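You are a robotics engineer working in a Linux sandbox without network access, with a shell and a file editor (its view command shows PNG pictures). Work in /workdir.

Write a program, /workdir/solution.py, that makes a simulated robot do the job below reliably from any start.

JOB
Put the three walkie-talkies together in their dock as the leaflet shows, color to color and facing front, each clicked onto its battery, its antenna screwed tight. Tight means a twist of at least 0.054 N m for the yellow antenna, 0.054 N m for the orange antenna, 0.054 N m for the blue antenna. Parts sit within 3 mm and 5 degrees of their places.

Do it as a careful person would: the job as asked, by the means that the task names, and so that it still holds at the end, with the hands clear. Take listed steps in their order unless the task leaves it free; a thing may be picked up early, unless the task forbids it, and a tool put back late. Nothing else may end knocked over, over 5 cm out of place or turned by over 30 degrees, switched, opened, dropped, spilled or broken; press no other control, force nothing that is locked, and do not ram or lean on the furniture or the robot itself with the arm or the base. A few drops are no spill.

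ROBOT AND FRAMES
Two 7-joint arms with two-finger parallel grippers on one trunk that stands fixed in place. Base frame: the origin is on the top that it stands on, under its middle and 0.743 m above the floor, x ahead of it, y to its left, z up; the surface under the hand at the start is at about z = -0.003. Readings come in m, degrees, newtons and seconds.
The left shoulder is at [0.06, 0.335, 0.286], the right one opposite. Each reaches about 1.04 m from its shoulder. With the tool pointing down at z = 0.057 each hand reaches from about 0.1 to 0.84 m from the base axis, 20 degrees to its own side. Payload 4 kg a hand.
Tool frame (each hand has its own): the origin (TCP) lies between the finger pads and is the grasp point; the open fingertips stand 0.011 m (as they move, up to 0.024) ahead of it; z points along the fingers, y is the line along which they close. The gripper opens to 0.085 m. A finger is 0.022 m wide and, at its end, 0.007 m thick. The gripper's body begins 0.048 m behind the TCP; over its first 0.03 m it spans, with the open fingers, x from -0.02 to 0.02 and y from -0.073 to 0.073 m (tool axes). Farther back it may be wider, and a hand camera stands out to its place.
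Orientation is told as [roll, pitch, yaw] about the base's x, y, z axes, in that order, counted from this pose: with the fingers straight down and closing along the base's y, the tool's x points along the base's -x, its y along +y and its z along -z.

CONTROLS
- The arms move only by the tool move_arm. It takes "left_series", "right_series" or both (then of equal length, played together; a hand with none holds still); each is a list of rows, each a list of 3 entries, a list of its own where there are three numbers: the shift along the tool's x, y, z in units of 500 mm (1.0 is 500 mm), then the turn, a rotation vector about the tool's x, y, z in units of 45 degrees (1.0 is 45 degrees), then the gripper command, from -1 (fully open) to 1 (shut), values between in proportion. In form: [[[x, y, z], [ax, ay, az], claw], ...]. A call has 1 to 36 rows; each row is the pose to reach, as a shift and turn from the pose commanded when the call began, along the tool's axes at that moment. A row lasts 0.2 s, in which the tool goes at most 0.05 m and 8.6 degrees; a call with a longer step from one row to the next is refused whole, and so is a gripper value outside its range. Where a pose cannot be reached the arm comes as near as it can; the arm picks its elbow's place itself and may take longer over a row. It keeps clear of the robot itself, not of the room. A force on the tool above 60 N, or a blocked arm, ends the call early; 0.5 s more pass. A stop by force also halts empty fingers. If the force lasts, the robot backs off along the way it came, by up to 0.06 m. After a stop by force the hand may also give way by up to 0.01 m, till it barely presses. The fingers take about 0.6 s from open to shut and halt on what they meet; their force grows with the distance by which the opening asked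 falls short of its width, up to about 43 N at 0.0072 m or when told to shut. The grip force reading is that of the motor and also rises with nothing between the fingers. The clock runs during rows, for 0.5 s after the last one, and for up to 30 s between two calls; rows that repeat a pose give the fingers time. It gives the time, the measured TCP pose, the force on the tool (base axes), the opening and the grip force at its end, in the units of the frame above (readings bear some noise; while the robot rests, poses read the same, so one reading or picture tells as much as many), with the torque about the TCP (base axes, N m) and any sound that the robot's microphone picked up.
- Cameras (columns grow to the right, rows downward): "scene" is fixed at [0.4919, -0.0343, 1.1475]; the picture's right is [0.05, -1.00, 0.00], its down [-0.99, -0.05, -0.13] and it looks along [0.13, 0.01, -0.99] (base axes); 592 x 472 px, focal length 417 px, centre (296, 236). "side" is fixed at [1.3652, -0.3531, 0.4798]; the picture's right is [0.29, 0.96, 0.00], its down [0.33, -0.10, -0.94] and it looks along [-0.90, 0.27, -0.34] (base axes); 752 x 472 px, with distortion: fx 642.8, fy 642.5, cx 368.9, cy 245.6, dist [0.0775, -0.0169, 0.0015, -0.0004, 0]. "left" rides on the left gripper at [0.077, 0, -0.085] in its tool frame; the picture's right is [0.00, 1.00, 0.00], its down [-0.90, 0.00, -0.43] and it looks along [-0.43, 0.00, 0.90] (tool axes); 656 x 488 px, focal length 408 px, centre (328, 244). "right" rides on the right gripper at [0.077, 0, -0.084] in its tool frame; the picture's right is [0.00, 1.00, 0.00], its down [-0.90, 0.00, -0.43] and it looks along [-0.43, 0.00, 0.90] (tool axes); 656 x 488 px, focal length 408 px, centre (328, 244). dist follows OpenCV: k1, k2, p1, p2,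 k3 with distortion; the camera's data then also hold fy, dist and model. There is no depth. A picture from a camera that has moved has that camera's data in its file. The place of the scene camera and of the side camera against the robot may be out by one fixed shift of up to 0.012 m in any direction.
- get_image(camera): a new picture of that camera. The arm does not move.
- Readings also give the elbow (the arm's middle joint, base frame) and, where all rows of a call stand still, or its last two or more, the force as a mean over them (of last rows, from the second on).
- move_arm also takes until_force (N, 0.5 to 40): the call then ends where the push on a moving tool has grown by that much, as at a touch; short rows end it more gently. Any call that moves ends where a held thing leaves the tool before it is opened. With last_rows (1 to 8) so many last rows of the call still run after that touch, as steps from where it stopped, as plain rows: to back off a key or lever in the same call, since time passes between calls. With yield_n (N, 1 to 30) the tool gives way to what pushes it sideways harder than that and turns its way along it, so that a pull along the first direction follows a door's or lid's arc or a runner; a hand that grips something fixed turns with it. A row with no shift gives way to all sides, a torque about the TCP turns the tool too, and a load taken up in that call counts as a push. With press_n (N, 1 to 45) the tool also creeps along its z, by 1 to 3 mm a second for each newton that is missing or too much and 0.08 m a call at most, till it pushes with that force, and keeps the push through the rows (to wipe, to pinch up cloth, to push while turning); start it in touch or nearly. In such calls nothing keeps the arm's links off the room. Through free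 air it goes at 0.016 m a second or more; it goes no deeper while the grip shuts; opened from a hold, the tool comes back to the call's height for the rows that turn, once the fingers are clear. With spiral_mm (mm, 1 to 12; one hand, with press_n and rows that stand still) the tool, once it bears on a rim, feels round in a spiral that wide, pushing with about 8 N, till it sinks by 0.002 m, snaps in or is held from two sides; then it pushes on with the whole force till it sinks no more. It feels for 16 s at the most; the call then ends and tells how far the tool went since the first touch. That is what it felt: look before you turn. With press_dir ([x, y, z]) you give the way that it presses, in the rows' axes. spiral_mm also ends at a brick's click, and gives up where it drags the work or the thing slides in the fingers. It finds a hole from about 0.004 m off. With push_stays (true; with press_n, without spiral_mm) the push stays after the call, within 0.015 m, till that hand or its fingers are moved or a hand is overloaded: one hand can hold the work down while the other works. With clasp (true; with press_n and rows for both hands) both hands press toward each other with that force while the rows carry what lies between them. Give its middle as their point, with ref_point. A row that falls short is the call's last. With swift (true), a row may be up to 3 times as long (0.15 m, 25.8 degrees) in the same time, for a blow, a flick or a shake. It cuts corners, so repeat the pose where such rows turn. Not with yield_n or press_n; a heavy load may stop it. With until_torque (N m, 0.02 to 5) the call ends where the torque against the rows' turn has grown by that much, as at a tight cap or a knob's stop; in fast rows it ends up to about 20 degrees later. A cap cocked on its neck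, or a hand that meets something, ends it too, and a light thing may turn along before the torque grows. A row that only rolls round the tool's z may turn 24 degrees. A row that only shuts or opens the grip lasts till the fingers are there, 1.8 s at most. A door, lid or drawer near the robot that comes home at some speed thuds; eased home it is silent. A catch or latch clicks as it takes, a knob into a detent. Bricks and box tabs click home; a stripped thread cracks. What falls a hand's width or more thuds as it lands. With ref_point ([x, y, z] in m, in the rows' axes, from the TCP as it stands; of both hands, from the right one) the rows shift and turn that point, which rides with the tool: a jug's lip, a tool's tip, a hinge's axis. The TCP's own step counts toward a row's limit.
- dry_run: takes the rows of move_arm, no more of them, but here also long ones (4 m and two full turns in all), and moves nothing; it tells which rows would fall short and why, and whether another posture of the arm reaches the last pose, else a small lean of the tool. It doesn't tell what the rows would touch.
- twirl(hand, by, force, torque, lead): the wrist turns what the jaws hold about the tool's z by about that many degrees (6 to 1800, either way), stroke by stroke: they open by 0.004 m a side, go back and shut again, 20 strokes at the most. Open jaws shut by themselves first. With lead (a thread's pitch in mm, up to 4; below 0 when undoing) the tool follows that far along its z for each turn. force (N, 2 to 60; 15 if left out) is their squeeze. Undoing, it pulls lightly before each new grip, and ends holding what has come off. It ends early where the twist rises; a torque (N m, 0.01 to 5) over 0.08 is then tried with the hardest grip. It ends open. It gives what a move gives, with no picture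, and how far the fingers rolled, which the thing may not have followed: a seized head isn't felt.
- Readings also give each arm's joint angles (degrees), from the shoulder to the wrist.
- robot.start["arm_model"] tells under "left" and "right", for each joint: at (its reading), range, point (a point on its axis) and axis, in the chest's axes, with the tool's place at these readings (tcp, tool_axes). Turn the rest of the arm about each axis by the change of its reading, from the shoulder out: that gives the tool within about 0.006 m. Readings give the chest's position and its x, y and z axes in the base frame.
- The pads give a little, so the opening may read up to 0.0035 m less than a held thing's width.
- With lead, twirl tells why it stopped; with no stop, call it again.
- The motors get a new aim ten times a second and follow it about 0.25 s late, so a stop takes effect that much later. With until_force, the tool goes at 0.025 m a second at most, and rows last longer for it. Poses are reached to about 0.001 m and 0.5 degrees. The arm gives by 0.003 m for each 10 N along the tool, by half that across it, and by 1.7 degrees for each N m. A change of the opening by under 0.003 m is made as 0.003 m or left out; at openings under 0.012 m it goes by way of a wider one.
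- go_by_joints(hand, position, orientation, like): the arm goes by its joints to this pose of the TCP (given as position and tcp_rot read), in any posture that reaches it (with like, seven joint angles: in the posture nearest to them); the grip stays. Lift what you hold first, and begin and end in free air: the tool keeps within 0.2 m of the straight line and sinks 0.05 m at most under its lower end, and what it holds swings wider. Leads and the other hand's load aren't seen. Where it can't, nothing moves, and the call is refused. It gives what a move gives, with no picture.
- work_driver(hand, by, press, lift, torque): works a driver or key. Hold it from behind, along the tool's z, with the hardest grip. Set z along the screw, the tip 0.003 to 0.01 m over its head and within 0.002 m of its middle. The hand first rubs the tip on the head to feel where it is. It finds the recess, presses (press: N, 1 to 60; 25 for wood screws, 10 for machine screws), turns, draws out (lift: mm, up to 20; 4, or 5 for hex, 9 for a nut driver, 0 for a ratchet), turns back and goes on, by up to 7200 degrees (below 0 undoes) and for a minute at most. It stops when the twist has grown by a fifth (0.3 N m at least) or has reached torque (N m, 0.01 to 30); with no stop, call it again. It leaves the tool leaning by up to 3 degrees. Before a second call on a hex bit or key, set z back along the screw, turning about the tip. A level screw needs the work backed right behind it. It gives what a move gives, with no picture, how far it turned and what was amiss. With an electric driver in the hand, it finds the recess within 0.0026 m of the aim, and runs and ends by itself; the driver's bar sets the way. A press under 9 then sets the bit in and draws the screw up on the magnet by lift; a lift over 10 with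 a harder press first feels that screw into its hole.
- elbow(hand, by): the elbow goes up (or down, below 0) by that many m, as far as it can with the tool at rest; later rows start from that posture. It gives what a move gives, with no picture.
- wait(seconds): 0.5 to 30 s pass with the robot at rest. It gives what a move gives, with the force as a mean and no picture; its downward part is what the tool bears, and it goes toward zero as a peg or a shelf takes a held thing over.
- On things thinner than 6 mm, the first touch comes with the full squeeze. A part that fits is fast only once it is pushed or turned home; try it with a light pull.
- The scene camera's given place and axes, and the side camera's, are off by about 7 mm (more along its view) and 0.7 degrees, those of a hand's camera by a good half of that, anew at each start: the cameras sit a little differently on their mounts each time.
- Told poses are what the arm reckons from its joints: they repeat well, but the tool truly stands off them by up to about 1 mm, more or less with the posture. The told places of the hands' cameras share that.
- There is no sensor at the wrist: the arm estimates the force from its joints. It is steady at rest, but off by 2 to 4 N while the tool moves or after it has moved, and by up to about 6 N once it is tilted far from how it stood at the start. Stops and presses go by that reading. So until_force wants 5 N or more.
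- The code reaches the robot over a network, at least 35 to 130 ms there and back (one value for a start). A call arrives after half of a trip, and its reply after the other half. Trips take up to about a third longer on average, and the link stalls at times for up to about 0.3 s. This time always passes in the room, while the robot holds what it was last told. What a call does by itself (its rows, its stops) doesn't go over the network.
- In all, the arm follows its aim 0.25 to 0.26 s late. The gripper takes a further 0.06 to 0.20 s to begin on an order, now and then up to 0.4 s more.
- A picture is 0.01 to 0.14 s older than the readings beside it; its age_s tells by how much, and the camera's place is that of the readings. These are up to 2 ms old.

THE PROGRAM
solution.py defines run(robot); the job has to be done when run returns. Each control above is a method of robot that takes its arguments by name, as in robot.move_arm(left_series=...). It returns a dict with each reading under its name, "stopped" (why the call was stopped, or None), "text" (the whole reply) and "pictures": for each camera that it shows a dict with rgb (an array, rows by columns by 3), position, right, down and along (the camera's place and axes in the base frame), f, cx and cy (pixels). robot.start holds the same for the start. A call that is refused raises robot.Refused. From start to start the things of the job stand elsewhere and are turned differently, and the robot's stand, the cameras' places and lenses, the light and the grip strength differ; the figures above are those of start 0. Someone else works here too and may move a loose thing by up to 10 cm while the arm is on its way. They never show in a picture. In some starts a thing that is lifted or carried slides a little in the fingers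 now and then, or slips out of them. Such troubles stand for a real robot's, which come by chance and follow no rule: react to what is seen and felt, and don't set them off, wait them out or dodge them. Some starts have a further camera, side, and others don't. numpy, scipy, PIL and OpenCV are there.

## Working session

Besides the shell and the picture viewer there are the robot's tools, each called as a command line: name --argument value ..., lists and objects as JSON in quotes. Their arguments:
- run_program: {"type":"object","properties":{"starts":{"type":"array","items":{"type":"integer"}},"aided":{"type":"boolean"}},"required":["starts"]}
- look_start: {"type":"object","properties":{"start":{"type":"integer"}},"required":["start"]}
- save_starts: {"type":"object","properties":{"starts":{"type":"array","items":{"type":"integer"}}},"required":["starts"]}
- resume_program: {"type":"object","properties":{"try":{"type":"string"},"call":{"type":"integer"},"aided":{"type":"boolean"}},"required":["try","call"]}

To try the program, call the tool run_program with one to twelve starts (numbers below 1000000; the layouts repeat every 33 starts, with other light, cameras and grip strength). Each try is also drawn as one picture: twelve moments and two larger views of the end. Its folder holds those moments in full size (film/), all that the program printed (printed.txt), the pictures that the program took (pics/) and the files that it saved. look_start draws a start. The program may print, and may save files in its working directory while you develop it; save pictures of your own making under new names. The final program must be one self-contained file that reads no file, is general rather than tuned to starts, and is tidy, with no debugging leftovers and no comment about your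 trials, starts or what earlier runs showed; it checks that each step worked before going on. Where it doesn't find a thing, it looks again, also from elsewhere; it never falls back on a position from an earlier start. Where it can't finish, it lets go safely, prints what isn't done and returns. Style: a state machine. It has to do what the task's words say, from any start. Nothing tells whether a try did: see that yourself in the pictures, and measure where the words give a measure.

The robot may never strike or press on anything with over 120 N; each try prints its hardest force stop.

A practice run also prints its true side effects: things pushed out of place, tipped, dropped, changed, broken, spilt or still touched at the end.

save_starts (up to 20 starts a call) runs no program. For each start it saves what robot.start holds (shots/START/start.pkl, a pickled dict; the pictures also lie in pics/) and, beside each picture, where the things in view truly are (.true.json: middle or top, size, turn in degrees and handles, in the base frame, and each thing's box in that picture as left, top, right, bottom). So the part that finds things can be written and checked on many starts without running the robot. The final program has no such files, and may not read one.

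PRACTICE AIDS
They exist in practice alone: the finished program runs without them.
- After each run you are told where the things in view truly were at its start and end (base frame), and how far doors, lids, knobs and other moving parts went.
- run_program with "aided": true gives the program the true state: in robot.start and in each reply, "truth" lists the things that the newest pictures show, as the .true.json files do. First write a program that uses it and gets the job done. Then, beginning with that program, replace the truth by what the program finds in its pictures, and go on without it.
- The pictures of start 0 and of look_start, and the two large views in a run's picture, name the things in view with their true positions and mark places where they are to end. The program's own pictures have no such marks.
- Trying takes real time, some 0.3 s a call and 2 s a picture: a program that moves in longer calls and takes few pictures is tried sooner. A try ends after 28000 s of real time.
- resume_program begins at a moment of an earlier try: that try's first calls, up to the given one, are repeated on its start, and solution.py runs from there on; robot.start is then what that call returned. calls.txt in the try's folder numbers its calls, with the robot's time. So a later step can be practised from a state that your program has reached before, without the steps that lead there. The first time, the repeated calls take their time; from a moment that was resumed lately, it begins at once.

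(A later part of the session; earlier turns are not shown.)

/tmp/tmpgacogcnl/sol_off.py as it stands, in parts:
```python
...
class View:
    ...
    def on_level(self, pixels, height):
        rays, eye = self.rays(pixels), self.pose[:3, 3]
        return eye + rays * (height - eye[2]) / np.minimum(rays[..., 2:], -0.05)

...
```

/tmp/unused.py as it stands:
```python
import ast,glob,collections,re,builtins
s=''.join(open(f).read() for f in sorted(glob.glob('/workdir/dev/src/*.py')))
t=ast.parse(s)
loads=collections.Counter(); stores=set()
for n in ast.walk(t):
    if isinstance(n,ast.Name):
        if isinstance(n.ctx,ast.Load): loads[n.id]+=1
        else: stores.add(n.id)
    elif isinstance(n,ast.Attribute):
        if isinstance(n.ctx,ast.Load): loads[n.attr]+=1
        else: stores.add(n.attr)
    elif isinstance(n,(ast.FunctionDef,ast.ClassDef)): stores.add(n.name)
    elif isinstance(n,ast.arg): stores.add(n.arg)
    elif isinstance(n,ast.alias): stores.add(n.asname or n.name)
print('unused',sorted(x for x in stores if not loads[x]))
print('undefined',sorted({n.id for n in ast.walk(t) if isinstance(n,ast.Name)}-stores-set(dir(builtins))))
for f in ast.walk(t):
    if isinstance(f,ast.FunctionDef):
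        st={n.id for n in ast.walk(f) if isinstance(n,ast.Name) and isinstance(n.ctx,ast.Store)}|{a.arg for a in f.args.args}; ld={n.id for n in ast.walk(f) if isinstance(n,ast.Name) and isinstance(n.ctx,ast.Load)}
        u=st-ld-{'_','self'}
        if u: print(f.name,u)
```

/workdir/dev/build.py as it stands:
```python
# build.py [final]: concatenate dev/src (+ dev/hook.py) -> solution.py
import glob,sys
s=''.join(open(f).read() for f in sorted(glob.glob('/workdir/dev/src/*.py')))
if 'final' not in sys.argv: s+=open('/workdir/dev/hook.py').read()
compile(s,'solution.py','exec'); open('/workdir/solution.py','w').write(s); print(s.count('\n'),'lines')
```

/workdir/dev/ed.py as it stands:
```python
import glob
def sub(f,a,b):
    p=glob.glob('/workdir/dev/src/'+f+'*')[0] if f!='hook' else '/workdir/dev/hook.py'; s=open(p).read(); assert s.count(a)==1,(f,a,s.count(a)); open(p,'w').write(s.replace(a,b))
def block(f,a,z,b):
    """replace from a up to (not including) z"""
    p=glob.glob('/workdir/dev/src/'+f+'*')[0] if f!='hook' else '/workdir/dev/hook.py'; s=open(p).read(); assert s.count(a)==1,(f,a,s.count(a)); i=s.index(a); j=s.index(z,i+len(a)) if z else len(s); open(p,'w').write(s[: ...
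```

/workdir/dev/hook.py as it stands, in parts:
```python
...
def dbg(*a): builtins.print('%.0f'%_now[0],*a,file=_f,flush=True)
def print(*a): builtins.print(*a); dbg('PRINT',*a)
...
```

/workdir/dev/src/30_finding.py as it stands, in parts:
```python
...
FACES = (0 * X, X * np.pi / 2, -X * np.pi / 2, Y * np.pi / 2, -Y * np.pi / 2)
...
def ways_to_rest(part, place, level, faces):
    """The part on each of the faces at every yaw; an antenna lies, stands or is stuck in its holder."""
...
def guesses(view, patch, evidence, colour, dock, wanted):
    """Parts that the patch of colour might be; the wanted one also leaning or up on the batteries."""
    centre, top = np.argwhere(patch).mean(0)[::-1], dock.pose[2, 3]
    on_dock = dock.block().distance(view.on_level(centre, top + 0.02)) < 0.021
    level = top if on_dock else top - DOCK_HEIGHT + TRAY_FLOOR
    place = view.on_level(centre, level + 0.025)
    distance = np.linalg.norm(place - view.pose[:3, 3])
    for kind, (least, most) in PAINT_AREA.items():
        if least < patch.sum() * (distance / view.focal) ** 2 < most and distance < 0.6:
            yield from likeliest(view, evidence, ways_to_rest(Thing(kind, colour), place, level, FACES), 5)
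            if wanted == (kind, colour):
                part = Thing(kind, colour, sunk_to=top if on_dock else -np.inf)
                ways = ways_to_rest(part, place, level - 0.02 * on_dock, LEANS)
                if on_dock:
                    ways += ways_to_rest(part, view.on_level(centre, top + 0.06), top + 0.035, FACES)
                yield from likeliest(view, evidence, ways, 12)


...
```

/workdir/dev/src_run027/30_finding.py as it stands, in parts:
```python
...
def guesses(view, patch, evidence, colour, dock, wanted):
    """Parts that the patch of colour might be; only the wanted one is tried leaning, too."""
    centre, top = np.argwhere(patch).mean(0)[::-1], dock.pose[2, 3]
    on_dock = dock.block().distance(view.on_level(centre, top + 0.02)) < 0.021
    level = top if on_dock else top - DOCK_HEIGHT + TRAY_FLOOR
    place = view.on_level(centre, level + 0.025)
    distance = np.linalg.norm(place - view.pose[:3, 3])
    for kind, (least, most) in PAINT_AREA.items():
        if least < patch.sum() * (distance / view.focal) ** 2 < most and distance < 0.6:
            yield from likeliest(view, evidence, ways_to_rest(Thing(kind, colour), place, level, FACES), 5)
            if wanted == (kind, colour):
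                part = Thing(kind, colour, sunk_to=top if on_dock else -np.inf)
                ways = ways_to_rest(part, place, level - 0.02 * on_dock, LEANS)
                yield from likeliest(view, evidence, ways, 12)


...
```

```bash
cd /workdir && cat > /tmp/e9.py <<'EOF'
from ed import *
sub('30','''                if on_dock:
                    ways += ways_to_rest(part, view.on_level(centre, top + 0.06), top + 0.035, FACES)
''','')
sub('30','the wanted one also leaning or up on the batteries.','only the wanted one is tried leaning, too.')
EOF
dev/py /tmp/e9.py; python3 dev/build.py; python3 /tmp/unused.py; awk 'length>110{print FILENAME": "FNR}' dev/src/*.py; cp -r dev/src dev/src_run033
cat > dev/judge.py <<'EOF'
# judge.py RUN : summary of aided runs from dbg
import sys,glob,re
for r in sorted(glob.glob('/workdir/runs/%s*'%sys.argv[1])):
    d=open(r+'/dbg.txt').read()
    print(r[-12:],' '.join(m[0][0]+m[1].split()[-1] for m in re.findall(r'calib (\w+).*err\[([^\]]*)\]',d)),'|',' '.join(re.findall(r'proud (\S+)',d)))
EOF
```

```text
2052 lines
unused ['_', '__init__', '__str__', 'calibrate', 'check', 'choose', 'clear_view', 'click', 'drag_out', 'examine', 'find_dock', 'find_leaflet', 'inspect', 'pick', 'plan', 'put_away', 'recover', 'screw', 'search', 'set_down', 'survey', 'withdraw']
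undefined []
dev/src/80_job.py: 6
```

run_program --starts '[303,308,313,314,315,316,317,318,319,320,321,322]' --aided true

```text
start 303: the program ran to its end; ended at 930 s after 495 calls; force stops 0; side effects: none; picture: runs/033_start303/film.png
truly, at the start (base frame, m): yellow battery middle [0.372, 0.258, 0.036], turned -154.0 degrees; orange battery middle [0.357, 0.188, 0.036], turned 173.0 degrees; blue battery middle [0.365, 0.372, 0.036], turned -56.0 degrees; yellow walkie-talkie middle [-0.145, 0.13, 0.049], turned -175.0 degrees; yellow antenna middle [0.456, 0.348, 0.041], turned 173.0 degrees; orange walkie-talkie middle [-0.212, 0.21, 0.049], turned -175.0 degrees; orange antenna middle [0.446, 0.263, 0.041], turned 173.0 degrees; blue walkie-talkie middle [-0.148, 0.293, 0.019], turned -129.0 degrees; blue antenna middle [0.436, 0.179, 0.041], turned 173.0 degrees; walkie-talkie leaflet middle [0.326, -0.127, 0.132], turned -179.0 degrees; battery tray middle [0.402, 0.268, 0.007], turned 173.0 degrees
truly, at the end (base frame, m): yellow battery middle [0.164, 0.185, 0.046], turned -178.0 degrees; orange battery middle [0.077, 0.18, 0.046], turned -177.0 degrees; blue battery middle [-0.012, 0.174, 0.046], turned -178.0 degrees; yellow walkie-talkie middle [0.164, 0.185, 0.118], turned -178.0 degrees; yellow antenna middle [0.179, 0.186, 0.191], turned -164.0 degrees; orange walkie-talkie middle [0.077, 0.18, 0.118], turned -177.0 degrees; orange antenna middle [0.092, 0.181, 0.191], turned -105.0 degrees; blue walkie-talkie middle [-0.012, 0.174, 0.118], turned -178.0 degrees; blue antenna middle [0.003, 0.175, 0.191], turned 2.0 degrees
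pick: the blue battery is not quite where it was
set_down: the blue radio can't be set down at the place chosen
set_down: the blue radio can't be set down at the place chosen
The blue antenna holds a twist of 0.18 N m.
The orange antenna holds a twist of 0.20 N m.
The yellow antenna holds a twist of 0.19 N m.
All three walkie-talkies are assembled.
sim 930 real 1167 cpu 91

start 308: the program ran to its end; ended at 780 s after 444 calls; force stops 0; side effects: none; picture: runs/033_start308/film.png
truly, at the start (base frame, m): yellow battery middle [0.515, -0.104, 0.029], turned -85.0 degrees; orange battery middle [0.43, -0.104, 0.029], turned 37.0 degrees; blue battery middle [0.606, -0.086, 0.029], turned 89.0 degrees; yellow walkie-talkie middle [0.488, 0.388, 0.042], turned 106.0 degrees; yellow antenna middle [0.605, -0.166, 0.033], turned 89.0 degrees; orange walkie-talkie middle [0.553, 0.469, 0.042], turned 106.0 degrees; orange antenna middle [0.52, -0.164, 0.033], turned 89.0 degrees; blue walkie-talkie middle [0.633, 0.431, 0.012], turned -53.0 degrees; blue antenna middle [0.435, -0.162, 0.033], turned 89.0 degrees; battery tray middle [0.521, -0.119, 0.0], turned 89.0 degrees; walkie-talkie dock middle [0.501, 0.146, 0.013], turned 84.0 degrees; walkie-talkie leaflet middle [0.246, -0.055, 0.124], turned 87.0 degrees
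truly, at the end (base frame, m): yellow battery middle [0.493, 0.058, 0.039], turned 83.0 degrees; orange battery middle [0.501, 0.146, 0.039], turned 83.0 degrees; blue battery middle [0.51, 0.233, 0.039], turned 83.0 degrees; yellow walkie-talkie middle [0.493, 0.058, 0.11], turned 83.0 degrees; yellow antenna middle [0.491, 0.043, 0.184], turned -159.0 degrees; orange walkie-talkie middle [0.501, 0.146, 0.11], turned 83.0 degrees; orange antenna middle [0.5, 0.131, 0.184], turned -153.0 degrees; blue walkie-talkie middle [0.51, 0.233, 0.11], turned 83.0 degrees; blue antenna middle [0.508, 0.218, 0.184], turned 142.0 degrees
insert: the blue battery slipped out of the grasp
The blue battery lies too tight to be grasped; it is slid out.
pick: the blue antenna is not quite where it was
The blue antenna holds a twist of 0.27 N m.
The orange antenna holds a twist of 0.17 N m.
The yellow antenna holds a twist of 0.13 N m.
All three walkie-talkies are assembled.
sim 780 real 1005 cpu 75

start 313: the program ran to its end; ended at 713 s after 405 calls; force stops 0; side effects: none; picture: runs/033_start313/film.png
truly, at the start (base frame, m): yellow battery middle [0.678, -0.256, 0.032], turned 109.0 degrees; orange battery middle [0.586, -0.284, 0.032], turned 123.0 degrees; blue battery middle [0.728, -0.19, 0.032], turned 123.0 degrees; yellow walkie-talkie middle [0.243, 0.1, 0.045], turned 133.0 degrees; yellow antenna middle [0.772, -0.257, 0.037], turned 123.0 degrees; orange walkie-talkie middle [0.264, 0.202, 0.045], turned 133.0 degrees; orange antenna middle [0.702, -0.304, 0.037], turned 123.0 degrees; blue walkie-talkie middle [0.368, 0.216, 0.045], turned 133.0 degrees; blue antenna middle [0.631, -0.35, 0.037], turned 123.0 degrees; walkie-talkie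 leaflet middle [0.387, -0.491, 0.128], turned 130.0 degrees; walkie-talkie dock middle [0.411, -0.062, 0.016], turned 131.0 degrees; walkie-talkie tray middle [0.285, 0.18, 0.001], turned 133.0 degrees; battery tray middle [0.677, -0.266, 0.003], turned 123.0 degrees
truly, at the end (base frame, m): yellow battery middle [0.469, -0.128, 0.042], turned 130.0 degrees; orange battery middle [0.411, -0.062, 0.042], turned 130.0 degrees; blue battery middle [0.353, 0.005, 0.042], turned 130.0 degrees; yellow walkie-talkie middle [0.469, -0.128, 0.114], turned 130.0 degrees; yellow antenna middle [0.478, -0.14, 0.187], turned -166.0 degrees; orange walkie-talkie middle [0.411, -0.062, 0.114], turned 130.0 degrees; orange antenna middle [0.421, -0.073, 0.187], turned -127.0 degrees; blue walkie-talkie middle [0.353, 0.005, 0.114], turned 130.0 degrees; blue antenna middle [0.363, -0.007, 0.187], turned -116.0 degrees; walkie-talkie leaflet middle [0.387, -0.491, 0.128], turned 130.0 degrees
The blue antenna holds a twist of 0.17 N m.
The orange antenna holds a twist of 0.15 N m.
The yellow antenna holds a twist of 0.16 N m.
All three walkie-talkies are assembled.
sim 713 real 911 cpu 52

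start 314: the program ran to its end; ended at 736 s after 431 calls; force stops 0; side effects: none; picture: runs/033_start314/film.png
truly, at the start (base frame, m): yellow battery middle [0.68, -0.208, 0.032], turned 85.0 degrees; orange battery middle [0.611, -0.247, 0.032], turned 139.0 degrees; blue battery middle [0.749, -0.127, 0.032], turned -4.0 degrees; yellow walkie-talkie middle [0.19, 0.157, 0.015], turned -83.0 degrees; yellow antenna middle [0.784, -0.172, 0.036], turned 139.0 degrees; orange walkie-talkie middle [0.246, 0.235, 0.045], turned 122.0 degrees; orange antenna middle [0.727, -0.236, 0.036], turned 139.0 degrees; blue walkie-talkie middle [0.35, 0.23, 0.045], turned 122.0 degrees; blue antenna middle [0.671, -0.3, 0.036], turned 139.0 degrees; walkie-talkie dock middle [0.446, -0.039, 0.016], turned 135.0 degrees; walkie-talkie leaflet middle [0.434, -0.446, 0.127], turned 135.0 degrees; walkie-talkie tray middle [0.262, 0.21, 0.001], turned 122.0 degrees; battery tray middle [0.694, -0.206, 0.003], turned 139.0 degrees
truly, at the end (base frame, m): yellow battery middle [0.509, -0.101, 0.042], turned 134.0 degrees; orange battery middle [0.446, -0.039, 0.042], turned 134.0 degrees; blue battery middle [0.383, 0.022, 0.042], turned 134.0 degrees; yellow walkie-talkie middle [0.509, -0.101, 0.113], turned 134.0 degrees; yellow antenna middle [0.519, -0.112, 0.187], turned 161.0 degrees; orange walkie-talkie middle [0.446, -0.039, 0.113], turned 134.0 degrees; orange antenna middle [0.456, -0.05, 0.187], turned -137.0 degrees; blue walkie-talkie middle [0.383, 0.022, 0.113], turned 134.0 degrees; blue antenna middle [0.394, 0.012, 0.187], turned -107.0 degrees; walkie-talkie leaflet middle [0.434, -0.446, 0.127], turned 135.0 degrees
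The blue antenna holds a twist of 0.17 N m.
The orange antenna holds a twist of 0.19 N m.
The yellow antenna holds a twist of 0.17 N m.
All three walkie-talkies are assembled.
sim 736 real 921 cpu 58

start 315: the program ran to its end; ended at 698 s after 419 calls; force stops 0; side effects: none; picture: runs/033_start315/film.png
truly, at the start (base frame, m): yellow battery middle [0.695, -0.206, 0.033], turned 10.0 degrees; orange battery middle [0.607, -0.264, 0.033], turned 136.0 degrees; blue battery middle [0.724, -0.141, 0.033], turned 136.0 degrees; yellow walkie-talkie middle [0.195, 0.067, 0.046], turned 148.0 degrees; yellow antenna middle [0.782, -0.196, 0.037], turned 136.0 degrees; orange walkie-talkie middle [0.19, 0.17, 0.046], turned 148.0 degrees; orange antenna middle [0.723, -0.257, 0.037], turned 136.0 degrees; blue walkie-talkie middle [0.286, 0.21, 0.046], turned 148.0 degrees; blue antenna middle [0.665, -0.319, 0.037], turned 136.0 degrees; walkie-talkie leaflet middle [0.436, -0.441, 0.129], turned 124.0 degrees; walkie-talkie dock middle [0.406, -0.073, 0.017], turned 140.0 degrees; battery tray middle [0.691, -0.226, 0.004], turned 136.0 degrees; walkie-talkie tray middle [0.215, 0.154, 0.002], turned 148.0 degrees
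truly, at the end (base frame, m): yellow battery middle [0.474, -0.129, 0.043], turned 139.0 degrees; orange battery middle [0.406, -0.073, 0.043], turned 140.0 degrees; blue battery middle [0.338, -0.017, 0.043], turned 139.0 degrees; yellow walkie-talkie middle [0.474, -0.129, 0.114], turned 139.0 degrees; yellow antenna middle [0.485, -0.139, 0.188], turned -176.0 degrees; orange walkie-talkie middle [0.406, -0.073, 0.114], turned 140.0 degrees; orange antenna middle [0.417, -0.082, 0.188], turned -115.0 degrees; blue walkie-talkie middle [0.338, -0.017, 0.114], turned 139.0 degrees; blue antenna middle [0.349, -0.026, 0.188], turned -106.0 degrees; walkie-talkie leaflet middle [0.436, -0.441, 0.129], turned 124.0 degrees
insert: the orange battery slipped out of the grasp
The blue antenna holds a twist of 0.24 N m.
The orange antenna holds a twist of 0.12 N m.
The yellow antenna holds a twist of 0.19 N m.
All three walkie-talkies are assembled.
sim 698 real 905 cpu 58

start 316: the program ran to its end; ended at 797 s after 453 calls; force stops 0; side effects: none; picture: runs/033_start316/film.png
truly, at the start (base frame, m): yellow battery middle [0.57, -0.131, 0.034], turned 82.0 degrees; orange battery middle [0.486, -0.118, 0.034], turned 82.0 degrees; blue battery middle [0.651, -0.161, 0.034], turned 139.0 degrees; yellow walkie-talkie middle [0.463, 0.423, 0.017], turned 18.0 degrees; yellow antenna middle [0.642, -0.222, 0.038], turned 82.0 degrees; orange walkie-talkie middle [0.575, 0.47, 0.017], turned -177.0 degrees; orange antenna middle [0.558, -0.21, 0.038], turned 82.0 degrees; blue walkie-talkie middle [0.643, 0.458, 0.047], turned 102.0 degrees; blue antenna middle [0.474, -0.198, 0.038], turned 82.0 degrees; walkie-talkie leaflet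 middle [0.278, -0.227, 0.129], turned 90.0 degrees; battery tray middle [0.564, -0.165, 0.005], turned 82.0 degrees; walkie-talkie dock middle [0.51, 0.12, 0.018], turned 85.0 degrees
truly, at the end (base frame, m): yellow battery middle [0.503, 0.032, 0.044], turned 84.0 degrees; orange battery middle [0.51, 0.12, 0.044], turned 84.0 degrees; blue battery middle [0.517, 0.207, 0.044], turned 84.0 degrees; yellow walkie-talkie middle [0.503, 0.032, 0.115], turned 84.0 degrees; yellow antenna middle [0.501, 0.017, 0.188], turned -173.0 degrees; orange walkie-talkie middle [0.51, 0.12, 0.115], turned 84.0 degrees; orange antenna middle [0.508, 0.105, 0.188], turned -169.0 degrees; blue walkie-talkie middle [0.517, 0.207, 0.115], turned 84.0 degrees; blue antenna middle [0.515, 0.192, 0.188], turned 135.0 degrees
set_down: the yellow radio slipped out of the grasp
The blue antenna holds a twist of 0.16 N m.
The yellow antenna holds a twist of 0.14 N m.
The orange antenna holds a twist of 0.12 N m.
All three walkie-talkies are assembled.
sim 796 real 1028 cpu 69

start 317: the program ran to its end; ended at 781 s after 450 calls; force stops 0; side effects: none; picture: runs/033_start317/film.png
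truly, at the start (base frame, m): yellow battery middle [0.684, -0.206, 0.032], turned 140.0 degrees; orange battery middle [0.641, -0.294, 0.032], turned 91.0 degrees; blue battery middle [0.739, -0.141, 0.032], turned 140.0 degrees; yellow walkie-talkie middle [0.224, 0.081, 0.045], turned 161.0 degrees; yellow antenna middle [0.8, -0.193, 0.036], turned 140.0 degrees; orange walkie-talkie middle [0.233, 0.155, 0.015], turned 57.0 degrees; orange antenna middle [0.745, -0.257, 0.036], turned 140.0 degrees; blue walkie-talkie middle [0.279, 0.242, 0.045], turned 161.0 degrees; blue antenna middle [0.69, -0.322, 0.036], turned 140.0 degrees; walkie-talkie leaflet middle [0.448, -0.463, 0.127], turned 141.0 degrees; walkie-talkie dock middle [0.437, -0.07, 0.016], turned 140.0 degrees
truly, at the end (base frame, m): yellow battery middle [0.505, -0.127, 0.042], turned 139.0 degrees; orange battery middle [0.437, -0.07, 0.042], turned 139.0 degrees; blue battery middle [0.37, -0.013, 0.042], turned 139.0 degrees; yellow walkie-talkie middle [0.505, -0.127, 0.113], turned 139.0 degrees; yellow antenna middle [0.516, -0.137, 0.187], turned -153.0 degrees; orange walkie-talkie middle [0.437, -0.07, 0.113], turned 138.0 degrees; orange antenna middle [0.449, -0.08, 0.187], turned -66.0 degrees; blue walkie-talkie middle [0.37, -0.013, 0.113], turned 139.0 degrees; blue antenna middle [0.382, -0.023, 0.187], turned -112.0 degrees; walkie-talkie leaflet middle [0.448, -0.463, 0.127], turned 141.0 degrees
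The blue antenna holds a twist of 0.13 N m.
The orange antenna holds a twist of 0.14 N m.
The yellow antenna holds a twist of 0.12 N m.
All three walkie-talkies are assembled.
sim 781 real 997 cpu 58

start 318: the program ran to its end; ended at 784 s after 451 calls; force stops 0; side effects: none; picture: runs/033_start318/film.png
truly, at the start (base frame, m): yellow battery middle [0.568, -0.306, 0.027], turned -145.0 degrees; orange battery middle [0.528, -0.365, 0.027], turned 141.0 degrees; blue battery middle [0.635, -0.232, 0.027], turned 141.0 degrees; yellow walkie-talkie middle [0.17, 0.072, 0.01], turned -47.0 degrees; yellow antenna middle [0.697, -0.282, 0.032], turned 141.0 degrees; orange walkie-talkie middle [0.2, 0.172, 0.01], turned 32.0 degrees; orange antenna middle [0.644, -0.349, 0.032], turned 141.0 degrees; blue walkie-talkie middle [0.271, 0.206, 0.04], turned 135.0 degrees; blue antenna middle [0.591, -0.415, 0.032], turned 141.0 degrees; walkie-talkie leaflet middle [0.334, -0.508, 0.123], turned 118.0 degrees; walkie-talkie dock middle [0.347, -0.107, 0.011], turned 131.0 degrees; battery tray middle [0.609, -0.32, -0.002], turned 141.0 degrees; walkie-talkie tray middle [0.189, 0.167, -0.004], turned 135.0 degrees
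truly, at the end (base frame, m): yellow battery middle [0.405, -0.173, 0.037], turned 130.0 degrees; orange battery middle [0.347, -0.107, 0.037], turned 130.0 degrees; blue battery middle [0.29, -0.04, 0.037], turned 130.0 degrees; yellow walkie-talkie middle [0.405, -0.173, 0.109], turned 130.0 degrees; yellow antenna middle [0.415, -0.185, 0.182], turned -135.0 degrees; orange walkie-talkie middle [0.347, -0.107, 0.109], turned 130.0 degrees; orange antenna middle [0.357, -0.118, 0.182], turned -110.0 degrees; blue walkie-talkie middle [0.29, -0.04, 0.109], turned 130.0 degrees; blue antenna middle [0.299, -0.052, 0.182], turned -99.0 degrees; walkie-talkie leaflet middle [0.334, -0.508, 0.123], turned 118.0 degrees
The blue antenna holds a twist of 0.15 N m.
The orange antenna holds a twist of 0.19 N m.
The yellow antenna holds a twist of 0.16 N m.
All three walkie-talkies are assembled.
sim 784 real 988 cpu 64

start 319: the program ran to its end; ended at 761 s after 448 calls; force stops 0; side effects: none; picture: runs/033_start319/film.png
truly, at the start (base frame, m): yellow battery middle [0.67, -0.14, 0.027], turned -41.0 degrees; orange battery middle [0.601, -0.221, 0.027], turned 130.0 degrees; blue battery middle [0.731, -0.11, 0.027], turned 130.0 degrees; yellow walkie-talkie middle [0.202, 0.129, 0.04], turned 149.0 degrees; yellow antenna middle [0.783, -0.171, 0.032], turned 130.0 degrees; orange walkie-talkie middle [0.194, 0.233, 0.04], turned 149.0 degrees; orange antenna middle [0.718, -0.226, 0.032], turned 130.0 degrees; blue walkie-talkie middle [0.286, 0.3, 0.01], turned 58.0 degrees; blue antenna middle [0.653, -0.282, 0.032], turned 130.0 degrees; walkie-talkie dock middle [0.421, -0.046, 0.011], turned 138.0 degrees; walkie-talkie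 leaflet middle [0.498, -0.445, 0.123], turned 123.0 degrees; walkie-talkie tray middle [0.22, 0.218, -0.004], turned 149.0 degrees
truly, at the end (base frame, m): yellow battery middle [0.487, -0.104, 0.037], turned 137.0 degrees; orange battery middle [0.422, -0.046, 0.037], turned 137.0 degrees; blue battery middle [0.356, 0.013, 0.037], turned 137.0 degrees; yellow walkie-talkie middle [0.487, -0.104, 0.108], turned 137.0 degrees; yellow antenna middle [0.498, -0.114, 0.182], turned -152.0 degrees; orange walkie-talkie middle [0.422, -0.046, 0.108], turned 137.0 degrees; orange antenna middle [0.432, -0.056, 0.182], turned -122.0 degrees; blue walkie-talkie middle [0.356, 0.013, 0.108], turned 137.0 degrees; blue antenna middle [0.367, 0.003, 0.182], turned -52.0 degrees
The blue antenna holds a twist of 0.12 N m.
The orange antenna holds a twist of 0.11 N m.
The yellow antenna holds a twist of 0.12 N m.
All three walkie-talkies are assembled.
sim 761 real 996 cpu 57

start 320: the program ran to its end; ended at 717 s after 412 calls; force stops 0; side effects: none; picture: runs/033_start320/film.png
truly, at the start (base frame, m): yellow battery middle [0.602, -0.181, 0.034], turned 137.0 degrees; orange battery middle [0.545, -0.244, 0.034], turned 137.0 degrees; blue battery middle [0.637, -0.121, 0.034], turned 89.0 degrees; yellow walkie-talkie middle [0.234, 0.066, 0.047], turned 147.0 degrees; yellow antenna middle [0.719, -0.173, 0.039], turned 137.0 degrees; orange walkie-talkie middle [0.229, 0.17, 0.047], turned 147.0 degrees; orange antenna middle [0.661, -0.236, 0.039], turned 137.0 degrees; blue walkie-talkie middle [0.32, 0.195, 0.017], turned 138.0 degrees; blue antenna middle [0.603, -0.298, 0.039], turned 137.0 degrees; walkie-talkie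 leaflet middle [0.323, -0.464, 0.13], turned 139.0 degrees; walkie-talkie dock middle [0.416, -0.08, 0.018], turned 136.0 degrees; battery tray middle [0.628, -0.205, 0.005], turned 137.0 degrees; walkie-talkie tray middle [0.254, 0.153, 0.003], turned 147.0 degrees
truly, at the end (base frame, m): yellow battery middle [0.479, -0.142, 0.044], turned 135.0 degrees; orange battery middle [0.416, -0.08, 0.044], turned 134.0 degrees; blue battery middle [0.353, -0.019, 0.044], turned 135.0 degrees; yellow walkie-talkie middle [0.479, -0.142, 0.115], turned 135.0 degrees; yellow antenna middle [0.49, -0.152, 0.189], turned -72.0 degrees; orange walkie-talkie middle [0.416, -0.08, 0.115], turned 134.0 degrees; orange antenna middle [0.427, -0.091, 0.189], turned -119.0 degrees; blue walkie-talkie middle [0.353, -0.019, 0.115], turned 135.0 degrees; blue antenna middle [0.364, -0.03, 0.189], turned 161.0 degrees; walkie-talkie leaflet middle [0.323, -0.464, 0.13], turned 139.0 degrees
The blue antenna holds a twist of 0.21 N m.
The orange antenna holds a twist of 0.14 N m.
The yellow antenna holds a twist of 0.17 N m.
All three walkie-talkies are assembled.
sim 717 real 923 cpu 57

start 321: the program ran to its end; ended at 752 s after 440 calls; force stops 0; side effects: none; picture: runs/033_start321/film.png
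truly, at the start (base frame, m): yellow battery middle [0.495, -0.08, 0.037], turned 93.0 degrees; orange battery middle [0.41, -0.084, 0.037], turned 93.0 degrees; blue battery middle [0.58, -0.076, 0.037], turned 93.0 degrees; yellow walkie-talkie middle [0.398, 0.517, 0.02], turned 145.0 degrees; yellow antenna middle [0.583, -0.156, 0.041], turned 93.0 degrees; orange walkie-talkie middle [0.505, 0.514, 0.05], turned 62.0 degrees; orange antenna middle [0.499, -0.16, 0.041], turned 93.0 degrees; blue walkie-talkie middle [0.562, 0.423, 0.02], turned -32.0 degrees; blue antenna middle [0.414, -0.164, 0.041], turned 93.0 degrees; walkie-talkie dock middle [0.452, 0.157, 0.021], turned 89.0 degrees; walkie-talkie leaflet middle [0.21, -0.019, 0.132], turned 89.0 degrees; battery tray middle [0.496, -0.115, 0.008], turned 93.0 degrees
truly, at the end (base frame, m): yellow battery middle [0.45, 0.068, 0.047], turned 88.0 degrees; orange battery middle [0.452, 0.157, 0.047], turned 88.0 degrees; blue battery middle [0.454, 0.245, 0.047], turned 87.0 degrees; yellow walkie-talkie middle [0.45, 0.068, 0.118], turned 88.0 degrees; yellow antenna middle [0.449, 0.053, 0.191], turned -84.0 degrees; orange walkie-talkie middle [0.452, 0.157, 0.118], turned 88.0 degrees; orange antenna middle [0.451, 0.142, 0.191], turned 151.0 degrees; blue walkie-talkie middle [0.454, 0.245, 0.118], turned 87.0 degrees; blue antenna middle [0.453, 0.23, 0.191], turned 161.0 degrees
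The blue antenna holds a twist of 0.10 N m.
The orange antenna holds a twist of 0.17 N m.
The yellow antenna holds a twist of 0.16 N m.
All three walkie-talkies are assembled.
sim 752 real 990 cpu 63

start 322: the program ran to its end; ended at 846 s after 457 calls; force stops 0; side effects: none; picture: runs/033_start322/film.png
truly, at the start (base frame, m): yellow battery middle [0.7, -0.191, 0.031], turned -4.0 degrees; orange battery middle [0.631, -0.253, 0.031], turned 148.0 degrees; blue battery middle [0.72, -0.108, 0.031], turned 148.0 degrees; yellow walkie-talkie middle [0.199, 0.112, 0.014], turned -42.0 degrees; yellow antenna middle [0.788, -0.15, 0.035], turned 148.0 degrees; orange walkie-talkie middle [0.223, 0.226, 0.014], turned 121.0 degrees; orange antenna middle [0.743, -0.222, 0.035], turned 148.0 degrees; blue walkie-talkie middle [0.332, 0.237, 0.044], turned 140.0 degrees; blue antenna middle [0.699, -0.295, 0.035], turned 148.0 degrees; walkie-talkie leaflet middle [0.482, -0.42, 0.127], turned 127.0 degrees; walkie-talkie dock middle [0.452, -0.024, 0.015], turned 135.0 degrees; walkie-talkie tray middle [0.254, 0.192, 0.0], turned 140.0 degrees; battery tray middle [0.705, -0.199, 0.002], turned 148.0 degrees
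truly, at the end (base frame, m): yellow battery middle [0.515, -0.086, 0.041], turned 134.0 degrees; orange battery middle [0.452, -0.024, 0.041], turned 134.0 degrees; blue battery middle [0.39, 0.038, 0.041], turned 135.0 degrees; yellow walkie-talkie middle [0.515, -0.086, 0.112], turned 134.0 degrees; yellow antenna middle [0.525, -0.097, 0.186], turned -143.0 degrees; orange walkie-talkie middle [0.452, -0.024, 0.112], turned 134.0 degrees; orange antenna middle [0.463, -0.035, 0.186], turned -106.0 degrees; blue walkie-talkie middle [0.39, 0.038, 0.112], turned 135.0 degrees; blue antenna middle [0.4, 0.027, 0.186], turned -97.0 degrees
The blue antenna holds a twist of 0.13 N m.
insert: the orange antenna slipped out of the grasp
The orange antenna holds a twist of 0.19 N m.
The yellow antenna holds a twist of 0.14 N m.
All three walkie-talkies are assembled.
sim 846 real 1068 cpu 68
```

```bash
cd /workdir && wc -l dev/src/*.py && awk 'length>110{print FILENAME": "FNR": "length}' dev/src/*.py; sed -n 1,20p dev/src/80_job.py; python3 dev/judge.py 033
```

```text
  121 dev/src/00_head.py
   91 dev/src/10_shapes.py
  290 dev/src/20_vision.py
  250 dev/src/30_finding.py
  206 dev/src/40_arm.py
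  223 dev/src/50_scene.py
  114 dev/src/60_plan.py
  190 dev/src/70_hands.py
  448 dev/src/80_job.py
 1933 total
dev/src/80_job.py: 6: 111


# ---------------------------------------------------------------- the job

State = Enum("State", "CLEAR_VIEW FIND_DOCK FIND_LEAFLET CALIBRATE SURVEY CHOOSE SEARCH PLAN EXAMINE "
                      "DRAG_OUT PICK SET_DOWN INSERT CLICK SCREW CHECK RECOVER PUT_AWAY INSPECT WITHDRAW DONE")

FASTENING = {"battery": State.CHECK, "radio": State.CLICK, "antenna": State.SCREW}
# Wrist roll, distance and lean of the views of the dock that show how a hand's camera is mounted.
CALIBRATION_VIEWS = ((100, 0.28, (0, 0, 0)), (50, 0.21, (15, 0, 0)), (0, 0.26, (0, 22, 0)),
                     (-50, 0.21, (-15, 0, 0)), (-100, 0.19, (0, 0, 0)))
# By how much area of labels and knobs one way round has to suit a part better than the others.
SURE_MARGIN = 70e-6
# How far above its seat a part meets the rim, and how far at most it rests before it is fastened.
RIM = {"battery": POCKET_DEPTH, "radio": PLUG_HEIGHT, "antenna": 0.009}
MOST_PROUD = {"battery": 0.005, "radio": 0.0045, "antenna": 0.005}
AIMS = ((0, 0), (0, 0), (0.002, 0), (-0.002, 0), (0, 0.002), (0, -0.002))
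# Where along a radio's top the fingertips press, and the hand's lean and yaw in degrees.
PRESSES, PRESSES_BESIDE_ANTENNA = ((-0.002, 0, 0), (-0.002, 0, 180)), ((0.004, 10, 0),)
PRESS_SPREAD, CLICK_FORCE, CLICKS = 0.014, 50, {"snap", "click"}
033_start303 r-0.8 l-0.3 r-0.6 l-0.6 | 0.1 -0.4 -0.1 -0.2 1.7 1.5 1.5 1.9 2.8 3.0 2.8
033_start308 r0.4 l0.6 r0.5 l0.5 | 0.2 -0.0 0.8 0.2 2.0 2.3 -0.9 2.2 3.0 3.1 3.1
033_start313 r-0.2 l-0.6 r-0.4 l-0.4 | 1.0 0.3 0.5 1.9 2.3 1.7 2.9 2.5 3.0
033_start314 r-1.7 l-0.3 r-1. l-1. | 0.5 -0.2 0.1 2.3 2.0 0.4 1.8 2.9 3.6 2.0
033_start315 r0.3 l-0.3 r-0. l-0. | 0.4 0.3 -0.3 2.0 2.3 2.0 4.4 2.2 2.9
033_start316 r0.3 l-0.2 r0.1 l0.1 | 0.8 0.2 -0.1 2.0 0.3 2.0 0.3 1.6 3.2 2.9 2.5
033_start317 r-0.7 l-1.1 r-0.9 l-0.9 | 0.9 0.4 0.2 1.9 1.4 -0.4 2.1 2.1 3.6 2.8
033_start318 r0.6 l0.3 r0.4 l0.4 | -0.1 -0.1 -0.1 2.2 0.9 1.5 0.9 1.8 3.0 2.9 1.6
033_start319 r-1.9 l-0.1 r-1. l-1. | 0.6 -0.1 0.1 2.1 2.2 0.4 2.5 2.9 3.4 3.0
033_start320 r0.5 l-0.6 r-0. l-0. | -0.0 1.3 0.3 2.1 2.2 1.4 2.7 2.2 2.0
033_start321 r-0.6 l-2.1 r-1.4 l-1.4 | 0.7 0.4 0.7 1.9 1.3 1.8 1.5 2.1 2.6 3.3 2.7
033_start322 r-0.8 l-0.6 r-0.7 l-0.7 | 0.8 0.3 0.9 2.6 0.8 2.3 1.1 1.4 3.0 3.1 2.7
```

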